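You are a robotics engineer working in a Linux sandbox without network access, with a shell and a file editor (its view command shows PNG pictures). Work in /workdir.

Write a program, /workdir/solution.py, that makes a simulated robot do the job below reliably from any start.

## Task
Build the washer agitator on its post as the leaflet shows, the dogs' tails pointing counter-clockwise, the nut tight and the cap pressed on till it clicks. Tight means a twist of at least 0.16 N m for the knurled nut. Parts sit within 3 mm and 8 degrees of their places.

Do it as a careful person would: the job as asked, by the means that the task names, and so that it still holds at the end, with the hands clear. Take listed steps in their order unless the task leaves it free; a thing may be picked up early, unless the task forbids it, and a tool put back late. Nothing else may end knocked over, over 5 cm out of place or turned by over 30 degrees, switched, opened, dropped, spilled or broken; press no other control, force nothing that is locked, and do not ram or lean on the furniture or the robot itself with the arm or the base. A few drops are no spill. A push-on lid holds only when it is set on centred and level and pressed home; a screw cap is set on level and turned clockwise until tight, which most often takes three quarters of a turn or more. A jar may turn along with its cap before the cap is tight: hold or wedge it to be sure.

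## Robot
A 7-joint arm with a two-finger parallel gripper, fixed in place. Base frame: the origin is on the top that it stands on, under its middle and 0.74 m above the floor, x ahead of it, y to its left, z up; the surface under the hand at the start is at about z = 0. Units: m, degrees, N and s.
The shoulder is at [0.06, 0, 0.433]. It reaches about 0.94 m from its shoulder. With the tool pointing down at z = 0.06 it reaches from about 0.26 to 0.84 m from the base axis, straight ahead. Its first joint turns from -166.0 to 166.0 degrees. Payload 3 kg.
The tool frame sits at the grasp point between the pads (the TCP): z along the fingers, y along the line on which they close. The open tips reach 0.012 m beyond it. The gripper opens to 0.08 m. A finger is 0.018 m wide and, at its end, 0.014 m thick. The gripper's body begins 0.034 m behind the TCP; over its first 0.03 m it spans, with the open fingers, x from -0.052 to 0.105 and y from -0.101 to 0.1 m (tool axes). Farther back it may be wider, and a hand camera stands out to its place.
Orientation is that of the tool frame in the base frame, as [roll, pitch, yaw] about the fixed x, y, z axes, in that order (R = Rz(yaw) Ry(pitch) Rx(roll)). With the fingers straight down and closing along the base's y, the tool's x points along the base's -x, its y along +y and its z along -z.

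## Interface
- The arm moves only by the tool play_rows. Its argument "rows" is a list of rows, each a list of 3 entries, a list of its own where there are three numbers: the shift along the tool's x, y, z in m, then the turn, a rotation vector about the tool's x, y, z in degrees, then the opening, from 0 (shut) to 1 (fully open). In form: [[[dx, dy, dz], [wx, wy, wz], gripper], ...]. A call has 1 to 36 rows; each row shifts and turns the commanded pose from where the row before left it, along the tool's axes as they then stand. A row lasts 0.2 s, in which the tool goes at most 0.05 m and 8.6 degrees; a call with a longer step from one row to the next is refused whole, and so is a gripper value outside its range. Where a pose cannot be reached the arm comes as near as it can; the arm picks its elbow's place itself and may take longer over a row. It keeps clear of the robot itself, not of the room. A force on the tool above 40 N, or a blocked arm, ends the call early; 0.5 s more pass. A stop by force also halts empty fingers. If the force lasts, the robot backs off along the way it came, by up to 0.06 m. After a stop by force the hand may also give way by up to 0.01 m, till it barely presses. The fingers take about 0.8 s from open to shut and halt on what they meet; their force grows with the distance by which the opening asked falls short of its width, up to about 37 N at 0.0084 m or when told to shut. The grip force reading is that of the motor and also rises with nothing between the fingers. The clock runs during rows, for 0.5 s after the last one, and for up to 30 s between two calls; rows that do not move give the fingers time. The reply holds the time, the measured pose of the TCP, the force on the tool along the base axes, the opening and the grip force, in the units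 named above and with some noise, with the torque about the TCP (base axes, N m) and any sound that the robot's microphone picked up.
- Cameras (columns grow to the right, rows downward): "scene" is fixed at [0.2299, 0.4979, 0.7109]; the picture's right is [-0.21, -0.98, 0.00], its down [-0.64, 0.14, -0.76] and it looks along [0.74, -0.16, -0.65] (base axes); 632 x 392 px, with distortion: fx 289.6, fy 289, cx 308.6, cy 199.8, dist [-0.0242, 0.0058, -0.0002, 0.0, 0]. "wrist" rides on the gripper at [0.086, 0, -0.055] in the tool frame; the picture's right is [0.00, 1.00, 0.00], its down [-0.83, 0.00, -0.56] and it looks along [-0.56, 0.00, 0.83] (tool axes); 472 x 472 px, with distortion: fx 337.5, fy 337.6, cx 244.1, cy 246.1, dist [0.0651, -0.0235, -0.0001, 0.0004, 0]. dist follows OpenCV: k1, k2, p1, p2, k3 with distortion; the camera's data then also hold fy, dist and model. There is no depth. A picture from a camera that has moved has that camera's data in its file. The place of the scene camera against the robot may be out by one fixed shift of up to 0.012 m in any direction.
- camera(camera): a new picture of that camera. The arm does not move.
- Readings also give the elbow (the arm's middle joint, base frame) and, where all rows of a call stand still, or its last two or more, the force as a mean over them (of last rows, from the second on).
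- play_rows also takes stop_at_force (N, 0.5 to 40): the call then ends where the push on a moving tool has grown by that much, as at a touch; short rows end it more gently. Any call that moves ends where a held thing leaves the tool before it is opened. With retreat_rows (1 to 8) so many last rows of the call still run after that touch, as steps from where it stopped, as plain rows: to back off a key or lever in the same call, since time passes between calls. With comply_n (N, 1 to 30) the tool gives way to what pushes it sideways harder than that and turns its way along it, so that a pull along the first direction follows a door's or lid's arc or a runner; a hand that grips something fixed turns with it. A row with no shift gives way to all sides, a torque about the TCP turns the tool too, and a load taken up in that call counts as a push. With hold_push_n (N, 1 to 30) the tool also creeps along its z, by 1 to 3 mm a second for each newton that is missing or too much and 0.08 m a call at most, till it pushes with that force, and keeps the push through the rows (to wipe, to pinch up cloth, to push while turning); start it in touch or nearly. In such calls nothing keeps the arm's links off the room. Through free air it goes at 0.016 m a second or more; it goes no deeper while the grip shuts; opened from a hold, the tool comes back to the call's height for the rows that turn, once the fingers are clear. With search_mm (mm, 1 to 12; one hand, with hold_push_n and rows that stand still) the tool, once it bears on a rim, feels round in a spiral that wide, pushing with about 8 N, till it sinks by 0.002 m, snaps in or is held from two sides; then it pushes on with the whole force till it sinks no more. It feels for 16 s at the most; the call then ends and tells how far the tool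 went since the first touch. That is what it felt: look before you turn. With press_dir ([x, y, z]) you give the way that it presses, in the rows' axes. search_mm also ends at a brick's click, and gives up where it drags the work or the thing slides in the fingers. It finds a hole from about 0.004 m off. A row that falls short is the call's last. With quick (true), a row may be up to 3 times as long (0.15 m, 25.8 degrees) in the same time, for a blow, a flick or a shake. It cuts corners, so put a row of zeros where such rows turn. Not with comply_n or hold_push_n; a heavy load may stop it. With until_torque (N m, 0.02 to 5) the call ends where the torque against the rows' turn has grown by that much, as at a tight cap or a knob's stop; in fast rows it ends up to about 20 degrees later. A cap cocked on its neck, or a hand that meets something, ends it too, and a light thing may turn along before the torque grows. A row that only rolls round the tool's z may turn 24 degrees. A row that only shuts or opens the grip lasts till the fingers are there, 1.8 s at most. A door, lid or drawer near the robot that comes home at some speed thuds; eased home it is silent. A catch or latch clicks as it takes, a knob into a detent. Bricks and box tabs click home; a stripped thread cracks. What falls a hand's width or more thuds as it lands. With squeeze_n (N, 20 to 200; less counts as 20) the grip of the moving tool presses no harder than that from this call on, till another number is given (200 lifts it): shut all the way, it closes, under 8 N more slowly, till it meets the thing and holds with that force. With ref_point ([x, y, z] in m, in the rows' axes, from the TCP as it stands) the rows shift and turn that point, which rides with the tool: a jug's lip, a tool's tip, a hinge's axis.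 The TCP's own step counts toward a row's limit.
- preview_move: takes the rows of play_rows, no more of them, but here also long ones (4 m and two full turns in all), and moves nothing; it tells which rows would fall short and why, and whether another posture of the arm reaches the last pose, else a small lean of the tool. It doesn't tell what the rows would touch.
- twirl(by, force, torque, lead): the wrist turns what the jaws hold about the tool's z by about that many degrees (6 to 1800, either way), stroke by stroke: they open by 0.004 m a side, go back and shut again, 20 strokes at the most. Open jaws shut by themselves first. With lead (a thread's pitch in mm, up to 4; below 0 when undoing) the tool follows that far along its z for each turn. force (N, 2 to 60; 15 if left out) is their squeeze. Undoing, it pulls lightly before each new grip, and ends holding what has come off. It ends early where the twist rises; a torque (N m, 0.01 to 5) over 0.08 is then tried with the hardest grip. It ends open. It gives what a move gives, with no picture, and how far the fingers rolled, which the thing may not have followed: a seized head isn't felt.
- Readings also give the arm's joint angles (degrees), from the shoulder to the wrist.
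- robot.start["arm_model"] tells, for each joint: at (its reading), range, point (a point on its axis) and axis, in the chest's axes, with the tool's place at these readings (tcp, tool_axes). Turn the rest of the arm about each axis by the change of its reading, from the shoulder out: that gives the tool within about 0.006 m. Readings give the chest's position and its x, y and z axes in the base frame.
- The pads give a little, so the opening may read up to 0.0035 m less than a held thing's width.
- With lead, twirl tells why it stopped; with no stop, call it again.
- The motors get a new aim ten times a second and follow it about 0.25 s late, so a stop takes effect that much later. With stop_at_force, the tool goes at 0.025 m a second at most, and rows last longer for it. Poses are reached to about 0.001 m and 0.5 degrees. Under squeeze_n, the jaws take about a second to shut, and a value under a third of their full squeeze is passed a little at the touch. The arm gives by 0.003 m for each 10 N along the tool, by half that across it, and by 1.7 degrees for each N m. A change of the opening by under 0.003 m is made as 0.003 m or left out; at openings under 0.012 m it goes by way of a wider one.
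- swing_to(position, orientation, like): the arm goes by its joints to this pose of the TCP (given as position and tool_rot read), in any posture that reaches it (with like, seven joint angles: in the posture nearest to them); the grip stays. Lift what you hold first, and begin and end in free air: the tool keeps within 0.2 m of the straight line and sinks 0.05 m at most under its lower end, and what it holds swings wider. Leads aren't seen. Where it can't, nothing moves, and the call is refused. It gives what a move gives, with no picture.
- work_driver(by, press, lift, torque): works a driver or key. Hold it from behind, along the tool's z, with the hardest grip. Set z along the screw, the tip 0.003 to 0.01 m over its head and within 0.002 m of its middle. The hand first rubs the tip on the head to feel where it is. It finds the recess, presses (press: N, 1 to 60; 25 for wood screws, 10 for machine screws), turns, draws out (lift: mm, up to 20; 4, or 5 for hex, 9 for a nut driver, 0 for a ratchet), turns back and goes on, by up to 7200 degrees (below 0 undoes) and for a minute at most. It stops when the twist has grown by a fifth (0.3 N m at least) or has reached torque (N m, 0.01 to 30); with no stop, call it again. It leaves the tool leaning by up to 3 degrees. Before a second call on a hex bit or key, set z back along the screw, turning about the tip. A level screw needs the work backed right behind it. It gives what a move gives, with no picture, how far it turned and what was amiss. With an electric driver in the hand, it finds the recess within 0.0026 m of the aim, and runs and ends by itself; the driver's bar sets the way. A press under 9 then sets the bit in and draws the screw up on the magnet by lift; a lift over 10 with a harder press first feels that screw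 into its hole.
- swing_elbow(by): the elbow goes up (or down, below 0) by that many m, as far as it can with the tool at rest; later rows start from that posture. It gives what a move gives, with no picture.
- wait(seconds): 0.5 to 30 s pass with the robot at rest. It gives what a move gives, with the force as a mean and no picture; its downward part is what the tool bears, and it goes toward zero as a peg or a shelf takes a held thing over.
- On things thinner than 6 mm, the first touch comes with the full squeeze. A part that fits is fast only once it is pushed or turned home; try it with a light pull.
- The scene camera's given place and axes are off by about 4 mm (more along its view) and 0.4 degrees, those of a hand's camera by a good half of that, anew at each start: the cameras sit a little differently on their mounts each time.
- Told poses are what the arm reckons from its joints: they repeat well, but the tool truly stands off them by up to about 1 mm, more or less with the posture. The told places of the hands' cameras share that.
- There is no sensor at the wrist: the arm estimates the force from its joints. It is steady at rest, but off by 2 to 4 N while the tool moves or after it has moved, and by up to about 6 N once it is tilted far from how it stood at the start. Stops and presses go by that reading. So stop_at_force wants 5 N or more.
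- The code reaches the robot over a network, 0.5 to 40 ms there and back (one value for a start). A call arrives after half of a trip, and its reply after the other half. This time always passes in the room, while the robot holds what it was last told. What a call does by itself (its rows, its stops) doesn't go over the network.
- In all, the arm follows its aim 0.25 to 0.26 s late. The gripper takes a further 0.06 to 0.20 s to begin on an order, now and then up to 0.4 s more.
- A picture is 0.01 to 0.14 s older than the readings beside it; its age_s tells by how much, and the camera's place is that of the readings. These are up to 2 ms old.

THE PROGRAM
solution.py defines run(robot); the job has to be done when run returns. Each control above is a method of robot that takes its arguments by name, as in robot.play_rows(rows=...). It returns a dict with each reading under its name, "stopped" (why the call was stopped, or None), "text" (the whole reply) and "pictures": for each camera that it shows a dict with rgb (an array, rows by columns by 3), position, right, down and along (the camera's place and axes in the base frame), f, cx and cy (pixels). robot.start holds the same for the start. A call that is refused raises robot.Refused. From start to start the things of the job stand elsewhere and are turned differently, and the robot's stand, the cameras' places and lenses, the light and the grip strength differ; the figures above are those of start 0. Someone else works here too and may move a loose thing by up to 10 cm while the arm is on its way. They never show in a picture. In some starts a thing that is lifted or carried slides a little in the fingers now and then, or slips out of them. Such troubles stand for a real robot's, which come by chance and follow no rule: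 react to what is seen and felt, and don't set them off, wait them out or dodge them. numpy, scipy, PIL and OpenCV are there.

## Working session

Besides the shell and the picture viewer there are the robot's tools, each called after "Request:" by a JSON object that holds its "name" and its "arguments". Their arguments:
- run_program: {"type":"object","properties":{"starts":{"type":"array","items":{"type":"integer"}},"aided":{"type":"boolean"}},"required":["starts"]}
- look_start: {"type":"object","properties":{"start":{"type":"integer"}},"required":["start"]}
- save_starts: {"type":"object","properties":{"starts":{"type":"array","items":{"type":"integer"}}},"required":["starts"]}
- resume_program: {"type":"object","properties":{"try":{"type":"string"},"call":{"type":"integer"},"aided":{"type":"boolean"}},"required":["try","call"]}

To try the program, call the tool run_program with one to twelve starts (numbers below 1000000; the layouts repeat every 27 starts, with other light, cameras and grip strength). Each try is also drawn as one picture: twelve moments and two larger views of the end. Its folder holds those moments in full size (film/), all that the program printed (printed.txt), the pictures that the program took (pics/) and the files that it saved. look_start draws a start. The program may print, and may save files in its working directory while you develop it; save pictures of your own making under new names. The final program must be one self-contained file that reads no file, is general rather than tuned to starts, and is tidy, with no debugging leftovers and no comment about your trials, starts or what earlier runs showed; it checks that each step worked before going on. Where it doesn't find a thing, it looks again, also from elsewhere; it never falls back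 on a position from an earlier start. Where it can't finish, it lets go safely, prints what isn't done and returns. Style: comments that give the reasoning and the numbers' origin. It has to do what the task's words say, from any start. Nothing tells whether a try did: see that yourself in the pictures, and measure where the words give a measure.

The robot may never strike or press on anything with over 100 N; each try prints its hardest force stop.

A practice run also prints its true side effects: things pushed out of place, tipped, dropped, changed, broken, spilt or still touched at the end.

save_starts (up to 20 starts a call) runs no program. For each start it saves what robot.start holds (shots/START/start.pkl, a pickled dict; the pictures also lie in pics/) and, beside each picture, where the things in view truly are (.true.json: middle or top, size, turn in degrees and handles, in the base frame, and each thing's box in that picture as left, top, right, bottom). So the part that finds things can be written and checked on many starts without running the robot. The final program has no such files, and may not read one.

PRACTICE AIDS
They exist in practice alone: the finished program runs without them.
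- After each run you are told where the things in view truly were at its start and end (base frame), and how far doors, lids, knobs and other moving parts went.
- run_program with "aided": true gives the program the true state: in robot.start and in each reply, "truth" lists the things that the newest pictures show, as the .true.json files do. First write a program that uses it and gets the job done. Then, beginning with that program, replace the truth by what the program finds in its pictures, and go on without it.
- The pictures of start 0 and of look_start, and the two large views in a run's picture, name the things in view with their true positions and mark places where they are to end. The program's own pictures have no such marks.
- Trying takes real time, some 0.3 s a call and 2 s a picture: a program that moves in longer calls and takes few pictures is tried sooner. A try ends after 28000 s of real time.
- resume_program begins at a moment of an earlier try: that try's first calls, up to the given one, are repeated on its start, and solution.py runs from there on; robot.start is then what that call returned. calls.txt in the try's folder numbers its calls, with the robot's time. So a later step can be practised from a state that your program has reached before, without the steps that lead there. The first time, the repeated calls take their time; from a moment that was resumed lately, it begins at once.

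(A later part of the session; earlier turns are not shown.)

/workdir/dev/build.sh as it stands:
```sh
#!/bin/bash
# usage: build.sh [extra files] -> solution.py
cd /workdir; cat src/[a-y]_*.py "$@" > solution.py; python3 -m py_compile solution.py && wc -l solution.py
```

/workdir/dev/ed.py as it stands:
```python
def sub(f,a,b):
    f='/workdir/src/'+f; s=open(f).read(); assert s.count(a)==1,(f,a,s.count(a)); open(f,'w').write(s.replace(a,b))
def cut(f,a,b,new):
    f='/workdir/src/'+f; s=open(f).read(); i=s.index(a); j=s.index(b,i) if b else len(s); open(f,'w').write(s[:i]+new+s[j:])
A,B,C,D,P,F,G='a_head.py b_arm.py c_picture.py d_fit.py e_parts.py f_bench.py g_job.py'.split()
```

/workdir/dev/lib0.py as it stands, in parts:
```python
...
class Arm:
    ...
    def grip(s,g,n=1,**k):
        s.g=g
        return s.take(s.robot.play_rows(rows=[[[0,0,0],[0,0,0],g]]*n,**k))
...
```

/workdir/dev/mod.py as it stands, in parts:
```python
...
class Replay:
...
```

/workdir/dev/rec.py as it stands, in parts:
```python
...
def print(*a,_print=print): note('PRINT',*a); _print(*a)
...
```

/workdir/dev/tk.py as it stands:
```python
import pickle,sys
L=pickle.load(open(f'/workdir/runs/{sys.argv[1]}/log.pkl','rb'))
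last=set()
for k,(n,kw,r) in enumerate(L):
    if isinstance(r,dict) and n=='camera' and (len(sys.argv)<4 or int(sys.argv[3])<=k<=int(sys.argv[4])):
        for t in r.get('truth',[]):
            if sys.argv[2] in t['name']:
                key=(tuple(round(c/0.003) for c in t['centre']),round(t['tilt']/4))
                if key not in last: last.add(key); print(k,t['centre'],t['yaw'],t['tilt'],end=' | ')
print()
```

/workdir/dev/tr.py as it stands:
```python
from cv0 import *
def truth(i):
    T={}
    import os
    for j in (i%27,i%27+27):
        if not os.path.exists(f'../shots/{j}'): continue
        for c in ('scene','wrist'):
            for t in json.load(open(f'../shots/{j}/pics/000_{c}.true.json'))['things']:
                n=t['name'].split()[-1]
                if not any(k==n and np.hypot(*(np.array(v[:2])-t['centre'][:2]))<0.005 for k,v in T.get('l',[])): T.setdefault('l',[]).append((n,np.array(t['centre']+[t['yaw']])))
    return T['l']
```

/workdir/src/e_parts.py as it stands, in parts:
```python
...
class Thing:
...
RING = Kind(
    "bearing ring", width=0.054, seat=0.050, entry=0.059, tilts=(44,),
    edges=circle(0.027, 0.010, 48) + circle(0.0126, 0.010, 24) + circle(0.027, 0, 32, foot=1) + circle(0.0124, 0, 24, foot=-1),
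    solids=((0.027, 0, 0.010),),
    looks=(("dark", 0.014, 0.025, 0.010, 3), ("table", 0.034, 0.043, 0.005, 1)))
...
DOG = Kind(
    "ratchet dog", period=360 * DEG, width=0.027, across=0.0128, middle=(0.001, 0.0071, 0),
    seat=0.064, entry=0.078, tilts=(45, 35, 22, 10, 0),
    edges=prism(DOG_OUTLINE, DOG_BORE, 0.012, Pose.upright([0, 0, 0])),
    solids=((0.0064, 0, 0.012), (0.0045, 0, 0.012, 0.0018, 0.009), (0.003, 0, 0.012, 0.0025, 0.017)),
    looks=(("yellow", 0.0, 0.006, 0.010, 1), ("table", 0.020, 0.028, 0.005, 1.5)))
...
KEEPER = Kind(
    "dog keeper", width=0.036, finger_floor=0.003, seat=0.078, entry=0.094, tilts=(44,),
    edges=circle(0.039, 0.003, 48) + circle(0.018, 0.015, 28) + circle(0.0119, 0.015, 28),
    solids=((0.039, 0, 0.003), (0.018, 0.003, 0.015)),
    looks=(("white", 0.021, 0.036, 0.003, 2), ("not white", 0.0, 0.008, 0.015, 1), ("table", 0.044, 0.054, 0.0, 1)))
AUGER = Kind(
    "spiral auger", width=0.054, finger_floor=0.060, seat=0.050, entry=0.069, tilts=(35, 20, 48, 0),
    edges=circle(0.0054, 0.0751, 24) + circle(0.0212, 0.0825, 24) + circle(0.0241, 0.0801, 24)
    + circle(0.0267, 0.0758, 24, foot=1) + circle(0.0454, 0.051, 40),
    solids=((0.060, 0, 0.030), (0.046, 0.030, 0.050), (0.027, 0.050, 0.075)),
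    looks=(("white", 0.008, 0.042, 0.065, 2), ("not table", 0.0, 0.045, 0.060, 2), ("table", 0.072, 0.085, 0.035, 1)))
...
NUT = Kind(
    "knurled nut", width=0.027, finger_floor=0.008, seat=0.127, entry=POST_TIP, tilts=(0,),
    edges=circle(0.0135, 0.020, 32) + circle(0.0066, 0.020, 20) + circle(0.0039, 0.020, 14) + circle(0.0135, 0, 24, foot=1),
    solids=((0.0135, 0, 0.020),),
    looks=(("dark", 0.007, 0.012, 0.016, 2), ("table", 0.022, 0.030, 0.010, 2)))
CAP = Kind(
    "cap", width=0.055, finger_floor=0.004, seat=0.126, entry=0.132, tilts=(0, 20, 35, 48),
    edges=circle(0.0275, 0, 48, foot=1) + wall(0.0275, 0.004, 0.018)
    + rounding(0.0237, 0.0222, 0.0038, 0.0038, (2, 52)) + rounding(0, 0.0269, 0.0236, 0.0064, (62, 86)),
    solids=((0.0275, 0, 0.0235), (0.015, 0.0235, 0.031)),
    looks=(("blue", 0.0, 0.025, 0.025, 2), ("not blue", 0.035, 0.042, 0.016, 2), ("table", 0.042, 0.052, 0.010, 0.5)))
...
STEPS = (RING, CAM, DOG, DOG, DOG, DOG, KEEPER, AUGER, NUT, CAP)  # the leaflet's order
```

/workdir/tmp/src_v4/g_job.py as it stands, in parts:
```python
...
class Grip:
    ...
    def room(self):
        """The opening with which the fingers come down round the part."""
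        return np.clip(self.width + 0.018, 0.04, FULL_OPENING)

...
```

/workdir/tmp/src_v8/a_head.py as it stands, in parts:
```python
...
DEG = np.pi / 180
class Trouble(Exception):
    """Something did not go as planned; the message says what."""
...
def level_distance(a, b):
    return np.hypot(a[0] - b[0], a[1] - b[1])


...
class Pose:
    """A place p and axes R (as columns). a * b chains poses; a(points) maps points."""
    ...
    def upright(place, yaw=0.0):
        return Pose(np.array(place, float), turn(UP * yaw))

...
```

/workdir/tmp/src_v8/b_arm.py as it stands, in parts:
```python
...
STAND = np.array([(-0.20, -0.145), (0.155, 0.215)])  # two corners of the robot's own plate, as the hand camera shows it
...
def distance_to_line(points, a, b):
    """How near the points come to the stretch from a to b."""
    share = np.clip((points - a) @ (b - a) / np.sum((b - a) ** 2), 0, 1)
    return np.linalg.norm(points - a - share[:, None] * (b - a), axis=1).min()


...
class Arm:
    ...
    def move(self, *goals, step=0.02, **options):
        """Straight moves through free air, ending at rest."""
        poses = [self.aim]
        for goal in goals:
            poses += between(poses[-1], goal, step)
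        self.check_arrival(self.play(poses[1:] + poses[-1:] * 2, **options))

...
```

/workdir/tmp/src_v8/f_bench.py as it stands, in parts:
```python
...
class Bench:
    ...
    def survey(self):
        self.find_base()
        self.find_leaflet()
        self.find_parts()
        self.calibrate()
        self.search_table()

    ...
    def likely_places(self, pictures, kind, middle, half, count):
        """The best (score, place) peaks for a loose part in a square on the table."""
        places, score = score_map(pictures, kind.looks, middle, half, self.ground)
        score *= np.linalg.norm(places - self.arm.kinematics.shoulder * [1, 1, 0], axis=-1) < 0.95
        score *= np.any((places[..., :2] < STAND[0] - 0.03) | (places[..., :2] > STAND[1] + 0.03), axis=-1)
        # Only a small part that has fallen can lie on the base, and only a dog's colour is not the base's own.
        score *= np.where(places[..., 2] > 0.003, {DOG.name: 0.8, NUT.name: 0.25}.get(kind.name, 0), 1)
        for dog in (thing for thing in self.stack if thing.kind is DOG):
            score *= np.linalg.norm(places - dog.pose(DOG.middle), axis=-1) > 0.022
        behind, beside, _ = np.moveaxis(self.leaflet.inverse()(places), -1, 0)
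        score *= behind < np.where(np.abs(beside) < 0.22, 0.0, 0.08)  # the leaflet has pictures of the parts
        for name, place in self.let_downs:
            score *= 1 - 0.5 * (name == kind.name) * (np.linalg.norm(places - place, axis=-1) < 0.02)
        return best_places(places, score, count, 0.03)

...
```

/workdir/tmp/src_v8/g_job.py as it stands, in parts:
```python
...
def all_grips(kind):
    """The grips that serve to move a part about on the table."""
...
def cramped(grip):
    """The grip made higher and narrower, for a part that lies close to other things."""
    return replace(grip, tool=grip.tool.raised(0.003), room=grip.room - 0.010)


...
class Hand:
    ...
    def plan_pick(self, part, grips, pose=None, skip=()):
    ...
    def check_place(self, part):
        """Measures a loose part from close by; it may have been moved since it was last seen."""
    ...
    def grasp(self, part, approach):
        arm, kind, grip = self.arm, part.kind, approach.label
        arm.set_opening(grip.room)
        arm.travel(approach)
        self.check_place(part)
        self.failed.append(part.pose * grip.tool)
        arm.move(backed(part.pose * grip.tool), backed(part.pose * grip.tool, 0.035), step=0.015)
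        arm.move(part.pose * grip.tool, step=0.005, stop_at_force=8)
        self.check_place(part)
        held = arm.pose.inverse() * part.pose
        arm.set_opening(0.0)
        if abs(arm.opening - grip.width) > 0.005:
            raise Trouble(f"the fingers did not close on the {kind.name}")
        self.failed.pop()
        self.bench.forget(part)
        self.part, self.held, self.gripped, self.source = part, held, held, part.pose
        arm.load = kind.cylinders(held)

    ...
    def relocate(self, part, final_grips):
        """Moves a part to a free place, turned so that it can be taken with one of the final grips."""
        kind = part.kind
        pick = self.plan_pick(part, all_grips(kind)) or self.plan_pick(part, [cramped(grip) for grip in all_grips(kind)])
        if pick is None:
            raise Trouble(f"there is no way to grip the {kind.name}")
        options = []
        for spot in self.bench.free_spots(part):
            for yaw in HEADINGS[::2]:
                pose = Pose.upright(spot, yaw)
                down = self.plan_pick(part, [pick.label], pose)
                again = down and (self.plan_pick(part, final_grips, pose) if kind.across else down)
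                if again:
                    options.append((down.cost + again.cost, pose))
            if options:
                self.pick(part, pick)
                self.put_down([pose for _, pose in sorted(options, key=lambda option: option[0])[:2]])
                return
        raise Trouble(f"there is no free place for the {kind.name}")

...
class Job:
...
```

Request:
{"name": "run_program", "arguments": {"starts": [63,64,65,66,67,68,69,70,71], "aided": true}}

```text
start 63: the program ran to its end; ended at 611 s after 340 calls; force stops 0; side effects: none; picture: runs/037_start63/film.png
truly, at the start (base frame, m): bearing ring middle [0.534, 0.205, 0.005], turned -126.0 degrees; ratchet cam middle [0.801, 0.076, 0.017], turned -113.0 degrees; ratchet dog middle [0.767, 0.198, 0.006], turned 138.0 degrees; ratchet dog middle [0.892, -0.056, 0.006], turned 51.0 degrees; ratchet dog middle [0.816, -0.045, 0.006], turned -55.0 degrees; ratchet dog middle [0.848, 0.18, 0.006], turned -9.0 degrees; dog keeper middle [0.686, 0.144, 0.008], turned -106.0 degrees; spiral auger middle [0.354, 0.058, 0.041], turned -32.0 degrees; knurled nut middle [0.436, -0.088, 0.01], turned -77.0 degrees; agitator cap middle [0.364, 0.198, 0.016], turned 86.0 degrees; leaflet middle [0.571, -0.28, 0.133], turned 179.0 degrees
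truly, at the end (base frame, m): spiral auger middle [0.536, 0.034, 0.091], turned -47.0 degrees; agitator cap middle [0.54, 0.03, 0.141], turned 87.0 degrees; leaflet middle [0.571, -0.28, 0.133], turned 179.0 degrees
The agitator is built.
calls 341 real 485 cpu 56

start 64: the program ran to its end; ended at 578 s after 303 calls; force stops 0; side effects: none; picture: runs/037_start64/film.png
truly, at the start (base frame, m): bearing ring middle [0.436, -0.444, 0.005], turned 121.0 degrees; ratchet cam middle [0.501, -0.107, 0.017], turned 50.0 degrees; ratchet dog middle [0.681, -0.425, 0.006], turned -15.0 degrees; ratchet dog middle [0.638, -0.27, 0.006], turned 31.0 degrees; ratchet dog middle [0.504, -0.397, 0.006], turned -147.0 degrees; ratchet dog middle [0.709, -0.326, 0.006], turned -171.0 degrees; dog keeper middle [0.574, -0.523, 0.008], turned -62.0 degrees; spiral auger middle [0.349, -0.075, 0.041], turned -117.0 degrees; knurled nut middle [0.259, 0.026, 0.01], turned 57.0 degrees; agitator cap middle [0.305, -0.352, 0.016], turned -99.0 degrees
truly, at the end (base frame, m): spiral auger middle [0.442, -0.251, 0.091], turned -132.0 degrees; agitator cap middle [0.438, -0.255, 0.141], turned -69.0 degrees; leaflet middle [0.158, -0.46, 0.133], turned 137.0 degrees
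The agitator is built.
calls 304 real 464 cpu 46

start 65: the program ran to its end; ended at 741 s after 407 calls; force stops 0; side effects: none; picture: runs/037_start65/film.png
truly, at the start (base frame, m): bearing ring middle [0.801, 0.208, 0.005], turned -174.0 degrees; ratchet cam middle [0.812, 0.087, 0.017], turned 10.0 degrees; ratchet dog middle [0.732, 0.289, 0.006], turned -131.0 degrees; ratchet dog middle [0.7, 0.147, 0.006], turned -180.0 degrees; ratchet dog middle [0.562, 0.268, 0.006], turned 45.0 degrees; ratchet dog middle [0.664, 0.283, 0.006], turned 96.0 degrees; dog keeper middle [0.587, 0.004, 0.008], turned -165.0 degrees; spiral auger middle [0.362, 0.094, 0.041], turned -177.0 degrees; knurled nut middle [0.274, 0.254, 0.01], turned 58.0 degrees; agitator cap middle [0.353, 0.243, 0.016], turned -93.0 degrees
truly, at the end (base frame, m): spiral auger middle [0.495, 0.126, 0.091], turned 139.0 degrees; agitator cap middle [0.49, 0.13, 0.141], turned -59.0 degrees; leaflet middle [0.5, -0.17, 0.133], turned -178.0 degrees
Fitting the ratchet dog: the ratchet dog has slid in the fingers.
Fitting the spiral auger: a move was cut short (stopped in row 7: the held thing left the tool; the commanded pose is now the measured one).
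Fitting the cap: a move was cut short (stopped in row 6: the held thing left the tool; the commanded pose is now the measured one).
The agitator is built.
calls 408 real 529 cpu 61

start 66: the program ran to its end; ended at 726 s after 393 calls; force stops 0; side effects: none; picture: runs/037_start66/film.png
truly, at the start (base frame, m): bearing ring middle [0.598, 0.068, 0.005], turned 109.0 degrees; ratchet cam middle [0.523, -0.131, 0.017], turned -95.0 degrees; ratchet dog middle [0.397, 0.149, 0.006], turned -8.0 degrees; ratchet dog middle [0.604, 0.138, 0.006], turned 69.0 degrees; ratchet dog middle [0.59, -0.021, 0.006], turned -57.0 degrees; ratchet dog middle [0.71, 0.162, 0.006], turned -109.0 degrees; dog keeper middle [0.767, -0.004, 0.008], turned 38.0 degrees; spiral auger middle [0.205, 0.011, 0.041], turned -16.0 degrees; knurled nut middle [0.34, 0.08, 0.01], turned 112.0 degrees; agitator cap middle [0.33, 0.174, 0.016], turned 149.0 degrees
truly, at the end (base frame, m): spiral auger middle [0.434, 0.032, 0.091], turned -16.0 degrees; agitator cap middle [0.44, 0.03, 0.141], turned 120.0 degrees; leaflet middle [0.429, -0.299, 0.133], turned -180.0 degrees
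Fitting the ratchet cam: the ratchet cam is not where it was.
The agitator is built.
calls 394 real 559 cpu 74

start 67: the program ran to its end; ended at 878 s after 462 calls; force stops 0; side effects: none; picture: runs/037_start67/film.png
truly, at the start (base frame, m): bearing ring middle [0.783, 0.082, 0.005], turned 82.0 degrees; ratchet cam middle [0.637, 0.079, 0.017], turned -59.0 degrees; ratchet dog middle [0.488, 0.182, 0.006], turned -67.0 degrees; ratchet dog middle [0.789, -0.001, 0.006], turned 124.0 degrees; ratchet dog middle [0.733, 0.196, 0.006], turned 37.0 degrees; ratchet dog middle [0.772, -0.119, 0.006], turned -128.0 degrees; dog keeper middle [0.648, -0.062, 0.008], turned -48.0 degrees; spiral auger middle [0.3, 0.05, 0.041], turned -78.0 degrees; knurled nut middle [0.319, -0.126, 0.01], turned -50.0 degrees; agitator cap middle [0.173, 0.098, 0.016], turned 67.0 degrees
truly, at the end (base frame, m): spiral auger middle [0.489, -0.014, 0.091], turned -93.0 degrees; knurled nut middle [0.49, -0.02, 0.137], turned -49.0 degrees; agitator cap middle [0.173, 0.098, 0.016], turned 67.0 degrees; leaflet middle [0.417, -0.352, 0.133], turned -170.0 degrees
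Fitting the cap: the cap is not where it was.
Fitting the cap: there is no way to grip the cap.
Fitting the cap: there is no way to grip the cap.
Fitting the cap: there is no way to grip the cap.
Fitting the cap: there is no way to grip the cap.
Fitting the cap: there is no way to grip the cap.
Fitting the cap: there is no way to grip the cap.
Fitting the cap: there is no way to grip the cap.
Stopped: fitting the cap failed 8 times. Not done: cap.
calls 463 real 652 cpu 101

start 68: the program ran to its end; ended at 591 s after 321 calls; force stops 0; side effects: none; picture: runs/037_start68/film.png
truly, at the start (base frame, m): bearing ring middle [0.729, 0.149, 0.005], turned -31.0 degrees; ratchet cam middle [0.341, 0.107, 0.017], turned 71.0 degrees; ratchet dog middle [0.855, 0.055, 0.006], turned 45.0 degrees; ratchet dog middle [0.596, 0.169, 0.006], turned -68.0 degrees; ratchet dog middle [0.768, 0.066, 0.006], turned 174.0 degrees; ratchet dog middle [0.637, -0.048, 0.006], turned -98.0 degrees; dog keeper middle [0.559, -0.129, 0.008], turned 109.0 degrees; spiral auger middle [0.31, -0.079, 0.041], turned -35.0 degrees; knurled nut middle [0.254, 0.203, 0.01], turned -2.0 degrees; agitator cap middle [0.632, 0.069, 0.016], turned -127.0 degrees
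truly, at the end (base frame, m): spiral auger middle [0.485, 0.032, 0.091], turned -20.0 degrees; agitator cap middle [0.491, 0.03, 0.141], turned -97.0 degrees; leaflet middle [0.388, -0.32, 0.133], turned 175.0 degrees
The agitator is built.
calls 322 real 466 cpu 50

start 69: the program ran to its end; ended at 617 s after 342 calls; force stops 0; side effects: none; picture: runs/037_start69/film.png
truly, at the start (base frame, m): bearing ring middle [0.843, 0.18, 0.005], turned 137.0 degrees; ratchet cam middle [0.593, -0.012, 0.017], turned -87.0 degrees; ratchet dog middle [0.667, 0.347, 0.006], turned 111.0 degrees; ratchet dog middle [0.456, 0.25, 0.006], turned 16.0 degrees; ratchet dog middle [0.684, 0.069, 0.006], turned 50.0 degrees; ratchet dog middle [0.609, 0.297, 0.006], turned 45.0 degrees; dog keeper middle [0.461, -0.028, 0.008], turned 131.0 degrees; spiral auger middle [0.26, 0.074, 0.041], turned -112.0 degrees; knurled nut middle [0.501, 0.311, 0.01], turned -93.0 degrees; agitator cap middle [0.271, 0.222, 0.016], turned -154.0 degrees; leaflet middle [0.561, -0.197, 0.133], turned -179.0 degrees
truly, at the end (base frame, m): spiral auger middle [0.442, 0.135, 0.091], turned -112.0 degrees; agitator cap middle [0.44, 0.13, 0.141], turned 175.0 degrees; leaflet middle [0.561, -0.197, 0.133], turned -179.0 degrees
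Fitting the ratchet dog: the ratchet dog is not where it was.
The agitator is built.
calls 343 real 502 cpu 56

start 70: the program ran to its end; ended at 599 s after 322 calls; force stops 0; side effects: none; picture: runs/037_start70/film.png
truly, at the start (base frame, m): bearing ring middle [0.598, -0.007, 0.005], turned -37.0 degrees; ratchet cam middle [0.558, -0.114, 0.017], turned 163.0 degrees; ratchet dog middle [0.628, 0.151, 0.006], turned -42.0 degrees; ratchet dog middle [0.715, -0.004, 0.006], turned 55.0 degrees; ratchet dog middle [0.384, -0.092, 0.006], turned -12.0 degrees; ratchet dog middle [0.563, 0.177, 0.006], turned 110.0 degrees; dog keeper middle [0.855, -0.012, 0.008], turned 132.0 degrees; spiral auger middle [0.259, 0.045, 0.041], turned 177.0 degrees; knurled nut middle [0.307, 0.18, 0.01], turned -150.0 degrees; agitator cap middle [0.431, 0.204, 0.016], turned 108.0 degrees; leaflet middle [0.434, -0.307, 0.133], turned -175.0 degrees
truly, at the end (base frame, m): spiral auger middle [0.446, 0.028, 0.091], turned 162.0 degrees; agitator cap middle [0.44, 0.03, 0.141], turned 63.0 degrees; leaflet middle [0.434, -0.307, 0.133], turned -175.0 degrees
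The agitator is built.
calls 323 real 470 cpu 53

start 71: the program ran to its end; ended at 555 s after 300 calls; force stops 0; side effects: none; picture: runs/037_start71/film.png
truly, at the start (base frame, m): bearing ring middle [0.533, 0.312, 0.005], turned 107.0 degrees; ratchet cam middle [0.461, -0.013, 0.017], turned -110.0 degrees; ratchet dog middle [0.694, 0.193, 0.006], turned -7.0 degrees; ratchet dog middle [0.835, 0.187, 0.006], turned 168.0 degrees; ratchet dog middle [0.615, 0.014, 0.006], turned -85.0 degrees; ratchet dog middle [0.616, 0.346, 0.006], turned -106.0 degrees; dog keeper middle [0.81, 0.017, 0.008], turned -126.0 degrees; spiral auger middle [0.271, 0.097, 0.041], turned -159.0 degrees; knurled nut middle [0.344, 0.213, 0.01], turned -84.0 degrees; agitator cap middle [0.306, 0.311, 0.016], turned -154.0 degrees; leaflet middle [0.505, -0.211, 0.133], turned -171.0 degrees
truly, at the end (base frame, m): spiral auger middle [0.495, 0.131, 0.091], turned -174.0 degrees; agitator cap middle [0.49, 0.13, 0.141], turned 146.0 degrees; leaflet middle [0.505, -0.211, 0.133], turned -171.0 degrees
The agitator is built.
calls 301 real 429 cpu 44
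```

```bash
cd /workdir; awk '/^install cap/{f=1} f' runs/037_start67/notes.txt | grep -v "cap m0.[0-3].* 1[2-9][0-9]\.[0-9]\]" | head -40 | cut -c1-170 | grep -v "swing\|play_" ; grep -m2 "  parts" runs/037_start67/notes.txt; (cd dev; python3 tk.py 037_start67 cap;  python3 tk.py 037_start66 auger | cut -c1-200); ls runs/037_start67/film
```

```text
install cap  
inspect cap
 L122 #278 cap m1.00 p[173.6 99.8 -1.1] yaw-0.0 lean0.0 d[-13.4 -0.6 -0.0] r[ 0.  0. -0.]
pick cap 
  grip cost 2.2 heading 180 tilt 35
 L123 #281 cap m0.92 p[174.4 98.3 -1.1] yaw-0.0 lean0.0 d[0.8 -1.5 0.0] r[0. 0. 0.]
 L124 #284 cap m0.07 p[173.8 99.0 -1.1] yaw-0.0 lean0.0 d[-0.6 0.7 -0.0] r[-0. -0.  0.]
TROUBLE in pick: the cap is not where it was
TROUBLE in install: the cap is not where it was
PRINT Fitting the cap: the cap is not where it was.
install cap  
empty_hand
resume_on_post cap
survey_again
  parts cap[191 95]
inspect cap
 L137 #306 cap m1.00 p[173.0 99.7 -1.1] yaw0.0 lean0.0 d[-12.9 -1.9 -0.0] r[0. 0. 0.]
relocate cap 
TROUBLE in relocate: there is no way to grip the cap
TROUBLE in install: there is no way to grip the cap
PRINT Fitting the cap: there is no way to grip the cap.
install cap  
  parts eper[652 -62]  nut[323 -125]  dog[779 -118] ring[784 84]  dog[742 201] uger[313 43]  dog[797 4]  dog[489 185]  cam[640 81] cap[189 95]
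  parts eper[650 -61]  dog[794 2] ring[782 82]  dog[776 -119]  dog[490 184]  dog[740 198]  nut[323 -124] uger[313 42]  cam[639 80] cap[189 96]
3 [0.173, 0.098, 0.016] 67.0 0 | 
3 [0.205, 0.011, 0.041] -16.0 0 | 294 [0.233, 0.011, 0.079] -16.0 0 | 299 [0.434, 0.031, 0.201] -16.0 0 | 302 [0.434, 0.031, 0.111] -16.0 0 | 305 [0.434, 0.032, 0.091] -16.0 0 | 386 [0.435, 0.031, 0.0
00_0s.png
01_32s.png
02_74s.png
03_98s.png
04_126s.png
05_183s.png
06_230s.png
07_319s.png
08_441s.png
09_597s.png
10_821s.png
11_878s.png
```

View /workdir/runs/037_start67/film.png

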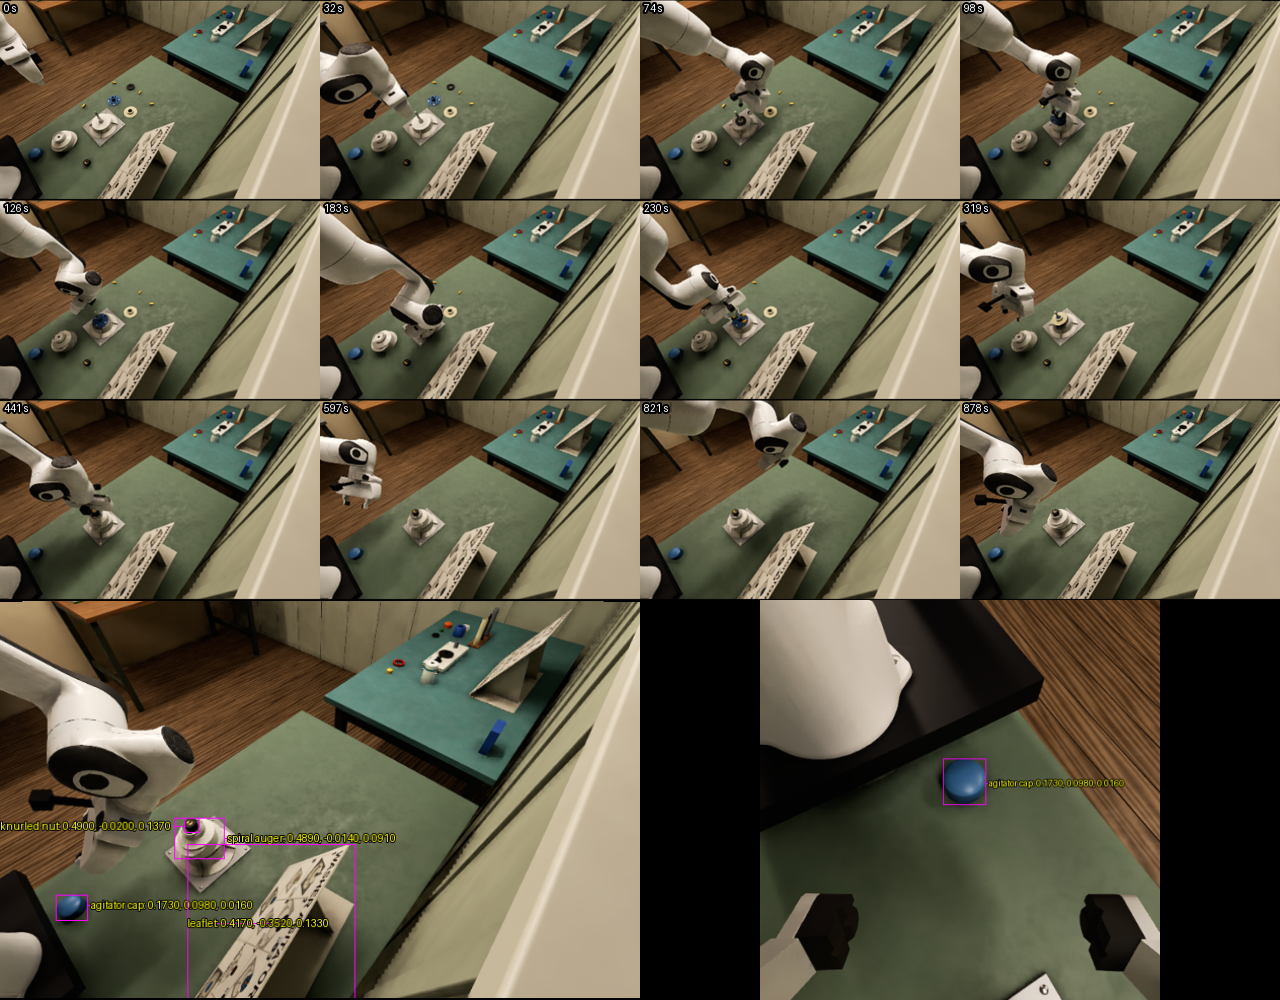

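```bash
cd /workdir; awk '/^install cap/{f=1} f' runs/037_start67/notes.txt | sed -n 3,18p | cut -c1-190; cd dev; python3 - <<'E'
from mod import *
r=Replay('037_start67')
ims=[r.log[k][2]['pictures']['wrist']['rgb'] for k in (278,281,284)]
for k in (278,281,284): print(r.log[k][2]['pictures']['wrist']['position'])
cv2.imwrite('../tmp/m.png',(255*(np.hstack(ims)/255)**0.7).astype(np.uint8)[:,:,::-1])
E
```

```text
  #277 swing 0  t546.0 p[268.4 125.8 157.4] F[1.3, 0.8, 1.0] o80.1 g0.0 [24, 20, 1, 146, 9, 68, 3] 
 L122 #278 cap m1.00 p[173.6 99.8 -1.1] yaw-0.0 lean0.0 d[-13.4 -0.6 -0.0] r[ 0.  0. -0.]
pick cap 
  grip cost 2.2 heading 180 tilt 35
  #279 play_ 1  t547.7 p[268.7 125.6 157.3] F[1.1, 0.4, 0.8] o73.1 g0.0  
  #280 swing 0  t549.5 p[214.1 100.2 77.3] F[1.4, 1.1, 1.6] o73.1 g0.1 [29, 24, 0, 164, 36, 28, -8] 
 L123 #281 cap m0.92 p[174.4 98.3 -1.1] yaw-0.0 lean0.0 d[0.8 -1.5 0.0] r[0. 0. 0.]
  #282 play_ 6  t551.3 p[194.6 98.2 48.7] F[1.0, -0.2, 2.5] o73.1 g0.1  
  #283 play_ 10 {'stop_at_force': 8} t553.8 p[174.3 98.3 19.5] F[1.2, 0.5, 1.6] o73.1 g0.0  
 L124 #284 cap m0.07 p[173.8 99.0 -1.1] yaw-0.0 lean0.0 d[-0.6 0.7 -0.0] r[-0. -0.  0.]
TROUBLE in pick: the cap is not where it was
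TROUBLE in install: the cap is not where it was
PRINT Fitting the cap: the cap is not where it was.
install cap  
empty_hand
  #285 play_ 8  t556.1 p[214.2 98.0 77.5] F[0.2, 0.4, -0.4] o73.1 g0.1  
[0.2646 0.1242 0.2592]
[0.1762 0.0999 0.1714]
[0.1369 0.0979 0.1136]
```

View /workdir/tmp/m.png

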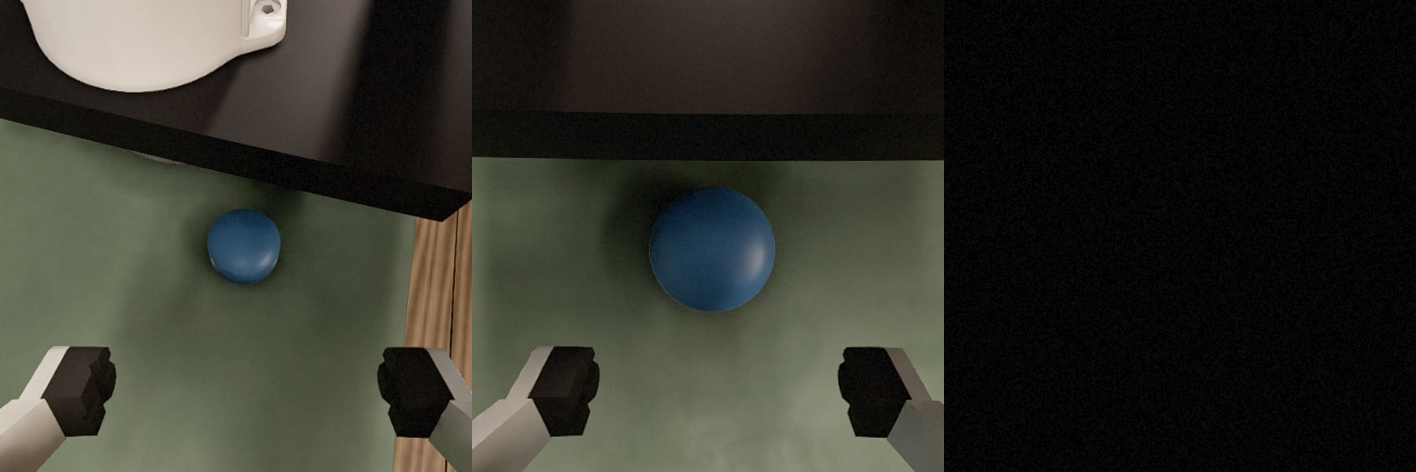

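```bash
cd /workdir; cat dev/t34.py; cat dev/tr.py; ls shots | sort -n | tr '\n' ' '; du -sh shots runs; df -h . | tail -1
```

```text
# planner sweep: can each part be brought to the post for other places of the base?
from mod import *
import sys
r=Replay('029_start16'); job=Job(r); arm,bench=job.arm,job.bench
arm.room.floor=0
for x,y,yaw in [(x,y,yaw) for x in (0.38,0.41,0.44,0.54,0.60) for y in (0.03,0.16) for yaw in (0,20)]+[(0.438,-0.255,-45),(0.40,-0.22,-45),(0.35,-0.25,-45),(0.50,-0.36,-45)]:
    for n in list(arm.room.clouds):
        if n!='stand': arm.room.clouds.pop(n)
    bench.base=Thing(BASE,Pose.upright([x,y,0],yaw*DEG)); bench.put(bench.base); bench.stack=[]
    away=level(yaw*DEG-np.pi/2); foot=Pose.upright(bench.base.pose.p+0.21*away,bearing(away))
    arm.room.clouds["leaflet"] = foot(sheet_points((-0.005, -0.225, 0), (0.193, 0, 0.270), (0, 0.45, 0), 0.012))
    arm.room.walls = [(foot.p + 0.27 * away, -away, np.inf), (foot.p + 0.09 * away, -away, 0.2)]
    out=[]
    for kind in STEPS:
        try:
            g=job.setting_grips(kind); b=min(g,key=lambda g:g.cost); plan=job.plan_setting(kind,b.tool)
            out.append(f"{kind.name[-3:]}{heading_and_tilt(b.tool.R)[1]/DEG:.0f}:{plan.cost:.1f}"); seat=plan.label
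        except Trouble: out.append(kind.name[-3:]+':NONE'); seat=job.seats(kind)[0]
        bench.add_to_stack(Thing(kind,seat),seat)
    print(x,y,yaw,*out)
from cv0 import *
def truth(i):
    T={}
    import os
    for j in (i%27,i%27+27):
        if not os.path.exists(f'../shots/{j}'): continue
        for c in ('scene','wrist'):
            for t in json.load(open(f'../shots/{j}/pics/000_{c}.true.json'))['things']:
                n=t['name'].split()[-1]
                if not any(k==n and np.hypot(*(np.array(v[:2])-t['centre'][:2]))<0.005 for k,v in T.get('l',[])): T.setdefault('l',[]).append((n,np.array(t['centre']+[t['yaw']])))
    return T['l']
0 1 2 3 4 5 6 7 8 9 10 11 12 13 14 15 16 17 18 19 20 21 22 23 24 25 26 27 28 29 30 31 32 33 34 35 36 37 38 39 83M	shots
8.3G	runs
/dev/vda        252G  9.8G   72G  13% /
```

Request:
{"name": "save_starts", "arguments": {"starts": [200,201,202,203,204,205,206,207,208,209,210,211,212,213,214,215,216,217,218,219]}}

```text
shots/200: start.pkl, pics/000_scene.true.json, pics/000_wrist.true.json
shots/201: start.pkl, pics/000_scene.true.json, pics/000_wrist.true.json
shots/202: start.pkl, pics/000_scene.true.json, pics/000_wrist.true.json
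shots/203: start.pkl, pics/000_scene.true.json, pics/000_wrist.true.json
shots/204: start.pkl, pics/000_scene.true.json, pics/000_wrist.true.json
shots/205: start.pkl, pics/000_scene.true.json, pics/000_wrist.true.json
shots/206: start.pkl, pics/000_scene.true.json, pics/000_wrist.true.json
shots/207: start.pkl, pics/000_scene.true.json, pics/000_wrist.true.json
shots/208: start.pkl, pics/000_scene.true.json, pics/000_wrist.true.json
shots/209: start.pkl, pics/000_scene.true.json, pics/000_wrist.true.json
shots/210: start.pkl, pics/000_scene.true.json, pics/000_wrist.true.json
shots/211: start.pkl, pics/000_scene.true.json, pics/000_wrist.true.json
shots/212: start.pkl, pics/000_scene.true.json, pics/000_wrist.true.json
shots/213: start.pkl, pics/000_scene.true.json, pics/000_wrist.true.json
shots/214: start.pkl, pics/000_scene.true.json, pics/000_wrist.true.json
shots/215: start.pkl, pics/000_scene.true.json, pics/000_wrist.true.json
shots/216: start.pkl, pics/000_scene.true.json, pics/000_wrist.true.json
shots/217: start.pkl, pics/000_scene.true.json, pics/000_wrist.true.json
shots/218: start.pkl, pics/000_scene.true.json, pics/000_wrist.true.json
shots/219: start.pkl, pics/000_scene.true.json, pics/000_wrist.true.json
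```

```bash
cd /workdir/dev; cat > lay.py <<'E'
import json,glob,os,numpy as np
def things(j):
    L=[]
    for c in ('scene','wrist'):
        for t in json.load(open(f'/workdir/shots/{j}/pics/000_{c}.true.json'))['things']:
            n=t['name'].split()[-1]
            if not any(k==n and np.hypot(*(np.array(v[:2])-t['centre'][:2]))<0.005 for k,v in L): L.append((n,np.array(t['centre']+[t['yaw']])))
    return L
STARTS=sorted(int(os.path.basename(d)) for d in glob.glob('/workdir/shots/*'))
if __name__=='__main__':
    for lay in (13,12,0):
      for j in STARTS:
        if j%27==lay: print(j,*[f'{n[:3]}({v[0]:.2f},{v[1]:.2f})' for n,v in things(j) if n!='dog'])
    R=sorted((round(np.hypot(v[0]-0.0,v[1]),3),n,j,tuple(v[:2].tolist())) for j in STARTS for n,v in things(j) if n!='leaflet')
    print(R[:14]); print(R[-6:])
E
python3 lay.py | sed 's/np.float64//g'
```

```text
13 rin(0.78,0.08) cam(0.64,0.08) kee(0.65,-0.06) aug(0.30,0.05) nut(0.32,-0.13) cap(0.17,0.10) lea(0.42,-0.35)
202 rin(0.78,0.08) cam(0.64,0.08) kee(0.65,-0.06) aug(0.30,0.05) nut(0.32,-0.13) cap(0.17,0.10)
12 rin(0.60,0.07) cam(0.52,-0.13) kee(0.77,-0.00) aug(0.20,0.01) nut(0.34,0.08) cap(0.33,0.17)
39 rin(0.60,0.07) cam(0.52,-0.13) kee(0.77,-0.00) aug(0.20,0.01) nut(0.34,0.08) cap(0.33,0.17) lea(0.43,-0.30)
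201 rin(0.60,0.07) cam(0.52,-0.13) kee(0.77,-0.00) aug(0.20,0.01) nut(0.34,0.08) cap(0.33,0.17)
0 rin(0.42,0.26) cam(0.77,0.20) kee(0.70,0.09) aug(0.50,-0.01) nut(0.40,0.13) cap(0.58,0.28) lea(0.56,-0.23)
27 rin(0.42,0.26) cam(0.77,0.20) kee(0.70,0.09) aug(0.50,-0.01) nut(0.40,0.13) cap(0.58,0.28) lea(0.56,-0.23)
216 rin(0.42,0.26) cam(0.77,0.20) kee(0.70,0.09) aug(0.50,-0.01) nut(0.40,0.13) cap(0.58,0.28)
[((0.199), 'cap', 13, (0.173, 0.098)), ((0.199), 'cap', 202, (0.173, 0.098)), ((0.205), 'auger', 12, (0.205, 0.011)), ((0.205), 'auger', 39, (0.205, 0.011)), ((0.205), 'auger', 201, (0.205, 0.011)), ((0.259), 'cap', 7, (0.259, -0.015)), ((0.259), 'cap', 34, (0.259, -0.015)), ((0.26), 'nut', 10, (0.259, 0.026)), ((0.26), 'nut', 37, (0.259, 0.026)), ((0.263), 'auger', 16, (0.259, 0.045)), ((0.263), 'auger', 205, (0.259, 0.045)), ((0.27), 'auger', 15, (0.26, 0.074)), ((0.27), 'auger', 204, (0.26, 0.074)), ((0.271), 'cap', 18, (0.264, 0.059))]
[((0.895), 'dog', 217, (0.887, 0.116)), ((0.898), 'keeper', 24, (0.883, 0.162)), ((0.898), 'keeper', 213, (0.883, 0.162)), ((0.903), 'cap', 2, (0.822, 0.373)), ((0.903), 'cap', 29, (0.822, 0.373)), ((0.903), 'cap', 218, (0.822, 0.373))]
```

```bash
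cd /workdir/dev; python3 - <<'E'
from ed import *
sub(G,'''        arm.move(part.pose * grip.tool, step=0.005, stop_at_force=8)
        self.check_place(part)
''','''        arm.move(part.pose * grip.tool, step=0.005, stop_at_force=8)
        if distance_to_line(arm.room.clouds["stand"], (arm.pose * arm.mount).p, part.pose.p) > 0.02:
            self.check_place(part)  # unless the robot's own plate is in the camera's way
''')
sub(G,'''        if pick is None:
            raise Trouble(f"there is no way to grip the {kind.name}")
''','''        if pick is None:
            self.failed.clear()  # those grips get another chance
            raise Trouble(f"there is no way to grip the {kind.name}")
''')
E
cat > t39.py <<'E'
from mod import *
import sys
r=Replay('037_start67'); job=Job(r); arm,bench,hand=job.arm,job.bench,job.hand
arm.room.floor=0
print(np.degrees(arm.kinematics.low).round(),np.degrees(arm.kinematics.high).round())
for kind,yaws in ((CAP,[0]),(NUT,[0]),(RING,[0]),(KEEPER,[0]),(AUGER,[0]),(DOG,[0,45,90])):
  for yaw in yaws:
    s=''
    for y in (-0.17,-0.1,0.0,0.1,0.2):
        s+=f' y{y}:'
        for x in (0.15,0.17,0.19,0.21,0.23):
            part=Thing(kind,Pose.upright([x,y,0],yaw*DEG))
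            a=hand.plan_pick(part,all_grips(kind)) or hand.plan_pick(part,[cramped(g) for g in all_grips(kind)])
            s+='#' if a else '.'
    print(kind.name[-4:],yaw,s,flush=True)
E
timeout 550 python3 t39.py
```

```text
[-164.  -99. -164.    6. -164.  -33. -209.] [164.  99. 164. 174. 164. 179. 119.]
cap 0  y-0.17:##### y-0.1:##### y0.0:..### y0.1:##### y0.2:#####
 nut 0  y-0.17:##### y-0.1:##### y0.0:..### y0.1:##### y0.2:#####
ring 0  y-0.17:##### y-0.1:##### y0.0:.#### y0.1:##### y0.2:#####
eper 0  y-0.17:##### y-0.1:##### y0.0:.#### y0.1:##### y0.2:#####
uger 0  y-0.17:##### y-0.1:.#### y0.0:..### y0.1:.#### y0.2:#####
 dog 0  y-0.17:##### y-0.1:##### y0.0:.#### y0.1:##### y0.2:#####
 dog 45  y-0.17:##### y-0.1:##### y0.0:..### y0.1:##### y0.2:#####
 dog 90  y-0.17:##### y-0.1:##### y0.0:..### y0.1:##### y0.2:#####
```

```bash
cd /workdir/dev; python3 - <<'E'
from ed import *
sub(F,'''        score *= np.any((places[..., :2] < STAND[0] - 0.03) | (places[..., :2] > STAND[1] + 0.03), axis=-1)
''','''        # The corners of the robot's black plate look much like a dark part.
        score *= 1 - 0.6 * np.all((places[..., :2] > STAND[0] - 0.03) & (places[..., :2] < STAND[1] + 0.03), axis=-1)
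''')
E
cat > t40.py <<'E'
# coarse search on every logged survey: worst error against the truth, and the lowest margin over a ghost
from mod import *
import sys,re
from lay import things
for d in sorted(sum((glob.glob(f'/workdir/runs/{p}*') for p in sys.argv[1:]),[])):
    r=Replay(d.split('/')[-1]); job=Job(r); b=job.bench
    try: b.survey()
    except Exception as e: print(d[-11:],'X',str(e)[:50]); continue
    n=int(d.split('start')[1]); T=sum((things(j) for j in (n%27,n%27+27) if os.path.exists(f'../shots/{j}')),[])
    out=[]
    for kind in dict.fromkeys(STEPS):
        pk=b.likely_places(b.survey_pictures,kind,b.base.pose.p,0.58,STEPS.count(kind)+2); nm=kind.name.split()[-1]
        e=[min([level_distance(p,v) for k,v in T if k==nm],default=9) for s,p in pk]
        good=[s for (s,p),x in zip(pk,e) if x<0.03]; bad=[s for (s,p),x in zip(pk,e) if x>=0.03]
        out.append(f"{nm[:3]} {min(good[:STEPS.count(kind)],default=0):.2f}/{max(bad,default=0):.2f}")
    print(d[-11:],*out,flush=True)
E
(python3 t40.py 036 > ../tmp/o1.txt & python3 t40.py 037 > ../tmp/o2.txt; wait); cat ../tmp/o1.txt ../tmp/o2.txt
```

```text
036_start54 rin 0.88/0.33 cam 0.93/0.11 dog 0.74/0.19 kee 0.97/0.30 aug 0.92/0.47 nut 0.75/0.42 cap 1.00/0.27
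036_start55 rin 0.96/0.35 cam 0.96/0.22 dog 0.37/0.10 kee 0.98/0.22 aug 0.93/0.44 nut 0.69/0.41 cap 0.93/0.25
036_start56 rin 0.93/0.37 cam 0.92/0.29 dog 0.75/0.19 kee 0.93/0.20 aug 0.95/0.42 nut 0.87/0.55 cap 0.65/0.37
036_start57 rin 0.98/0.35 cam 0.86/0.18 dog 0.94/0.34 kee 0.97/0.21 aug 0.93/0.44 nut 0.84/0.36 cap 0.96/0.25
036_start58 rin 0.98/0.35 cam 0.97/0.14 dog 0.82/0.09 kee 0.98/0.19 aug 0.88/0.52 nut 0.95/0.38 cap 0.99/0.30
036_start59 rin 0.97/0.34 cam 0.97/0.27 dog 0.70/0.25 kee 0.93/0.20 aug 0.85/0.40 nut 0.84/0.33 cap 0.88/0.26
036_start60 rin 0.97/0.34 cam 0.87/0.23 dog 0.94/0.33 kee 0.99/0.22 aug 0.92/0.32 nut 0.90/0.49 cap 0.89/0.25
036_start61 rin 0.93/0.31 cam 0.81/0.22 dog 0.80/0.26 kee 0.94/0.28 aug 0.86/0.45 nut 0.87/0.36 cap 0.91/0.25
036_start62 rin 0.83/0.33 cam 0.94/0.12 dog 0.87/0.36 kee 0.98/0.20 aug 0.94/0.50 nut 0.87/0.34 cap 1.00/0.27
037_start63 rin 0.98/0.35 cam 0.95/0.22 dog 0.96/0.09 kee 0.90/0.24 aug 0.94/0.41 nut 0.93/0.37 cap 0.93/0.27
037_start64 rin 0.90/0.35 cam 0.93/0.17 dog 0.98/0.60 kee 0.98/0.21 aug 0.95/0.46 nut 0.66/0.27 cap 0.99/0.25
037_start65 rin 0.98/0.34 cam 0.98/0.15 dog 0.28/0.08 kee 0.97/0.23 aug 0.90/0.39 nut 0.93/0.47 cap 0.99/0.27
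037_start66 rin 0.96/0.31 cam 0.93/0.17 dog 0.83/0.26 kee 0.97/0.20 aug 0.85/0.52 nut 0.89/0.31 cap 0.99/0.26
037_start67 rin 0.98/0.34 cam 0.87/0.11 dog 0.96/0.13 kee 0.99/0.20 aug 0.89/0.53 nut 0.96/0.47 cap 0.50/0.25
037_start68 rin 0.98/0.34 cam 0.95/0.12 dog 0.94/0.15 kee 0.99/0.20 aug 0.88/0.52 nut 0.86/0.42 cap 0.98/0.25
037_start69 rin 0.79/0.35 cam 0.91/0.22 dog 0.97/0.58 kee 0.99/0.23 aug 0.95/0.56 nut 0.59/0.51 cap 0.97/0.26
037_start70 rin 0.93/0.34 cam 0.98/0.13 dog 0.68/0.33 kee 0.92/0.19 aug 0.86/0.42 nut 0.89/0.32 cap 1.00/0.25
037_start71 rin 0.96/0.34 cam 0.95/0.27 dog 0.65/0.27 kee 0.96/0.21 aug 0.92/0.60 nut 0.80/0.30 cap 0.89/0.26
```

```bash
cd /workdir; (cd dev; python3 vf.py 037_start6[345689] 037_start7 | cut -c1-150); dev/build.sh dev/rec.py; rm -rf runs/00[1-9]*/pics runs/01*/pics
```

```text
037_start63  ring 0/55/0 cam 0/77/0 keeper 0/85/0 nut 0/137/0 camyaw 1 dogs [(1, 70), (-1, 70), (1, 70), (1, 70)] ccw [14, 16, 14, 14]
037_start64  ring 1/55/0 cam 1/77/0 keeper 1/85/0 nut 1/137/0 camyaw 2 dogs [(0, 70), (1, 70), (1, 70), (1, 70)] ccw [14, 14, 15, 13]
037_start65  ring 1/55/0 cam 0/77/0 keeper 1/85/0 nut 0/137/0 camyaw -0 dogs [(-1, 70), (-1, 70), (-1, 70), (0, 70)] ccw [15, 14, 14, 14]
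037_start66  ring 1/55/0 cam 0/77/0 keeper 1/85/0 nut 0/137/0 camyaw 0 dogs [(0, 70), (0, 70), (1, 70), (0, 70)] ccw [15, 13, 14, 16]
037_start68  ring 1/55/0 cam 1/77/0 keeper 1/85/0 nut 1/137/0 camyaw 0 dogs [(0, 70), (1, 70), (0, 70), (1, 70)] ccw [15, 10, 16, 13]
037_start69  ring 0/55/0 cam 0/77/0 keeper 0/85/0 nut 0/137/0 camyaw -1 dogs [(1, 70), (-1, 70), (0, 70), (-1, 70)] ccw [13, 14, 14, 15]
037_start70  ring 1/55/0 cam 1/77/0 keeper 1/85/0 nut 0/137/0 camyaw 0 dogs [(1, 70), (0, 70), (2, 70), (0, 70)] ccw [14, 16, 13, 15]
037_start71  ring 1/55/0 cam 0/77/0 keeper 1/85/0 nut 0/137/0 camyaw -0 dogs [(0, 70), (0, 70), (0, 70), (0, 70)] ccw [15, 14, 15, 13]
1865 solution.py
```

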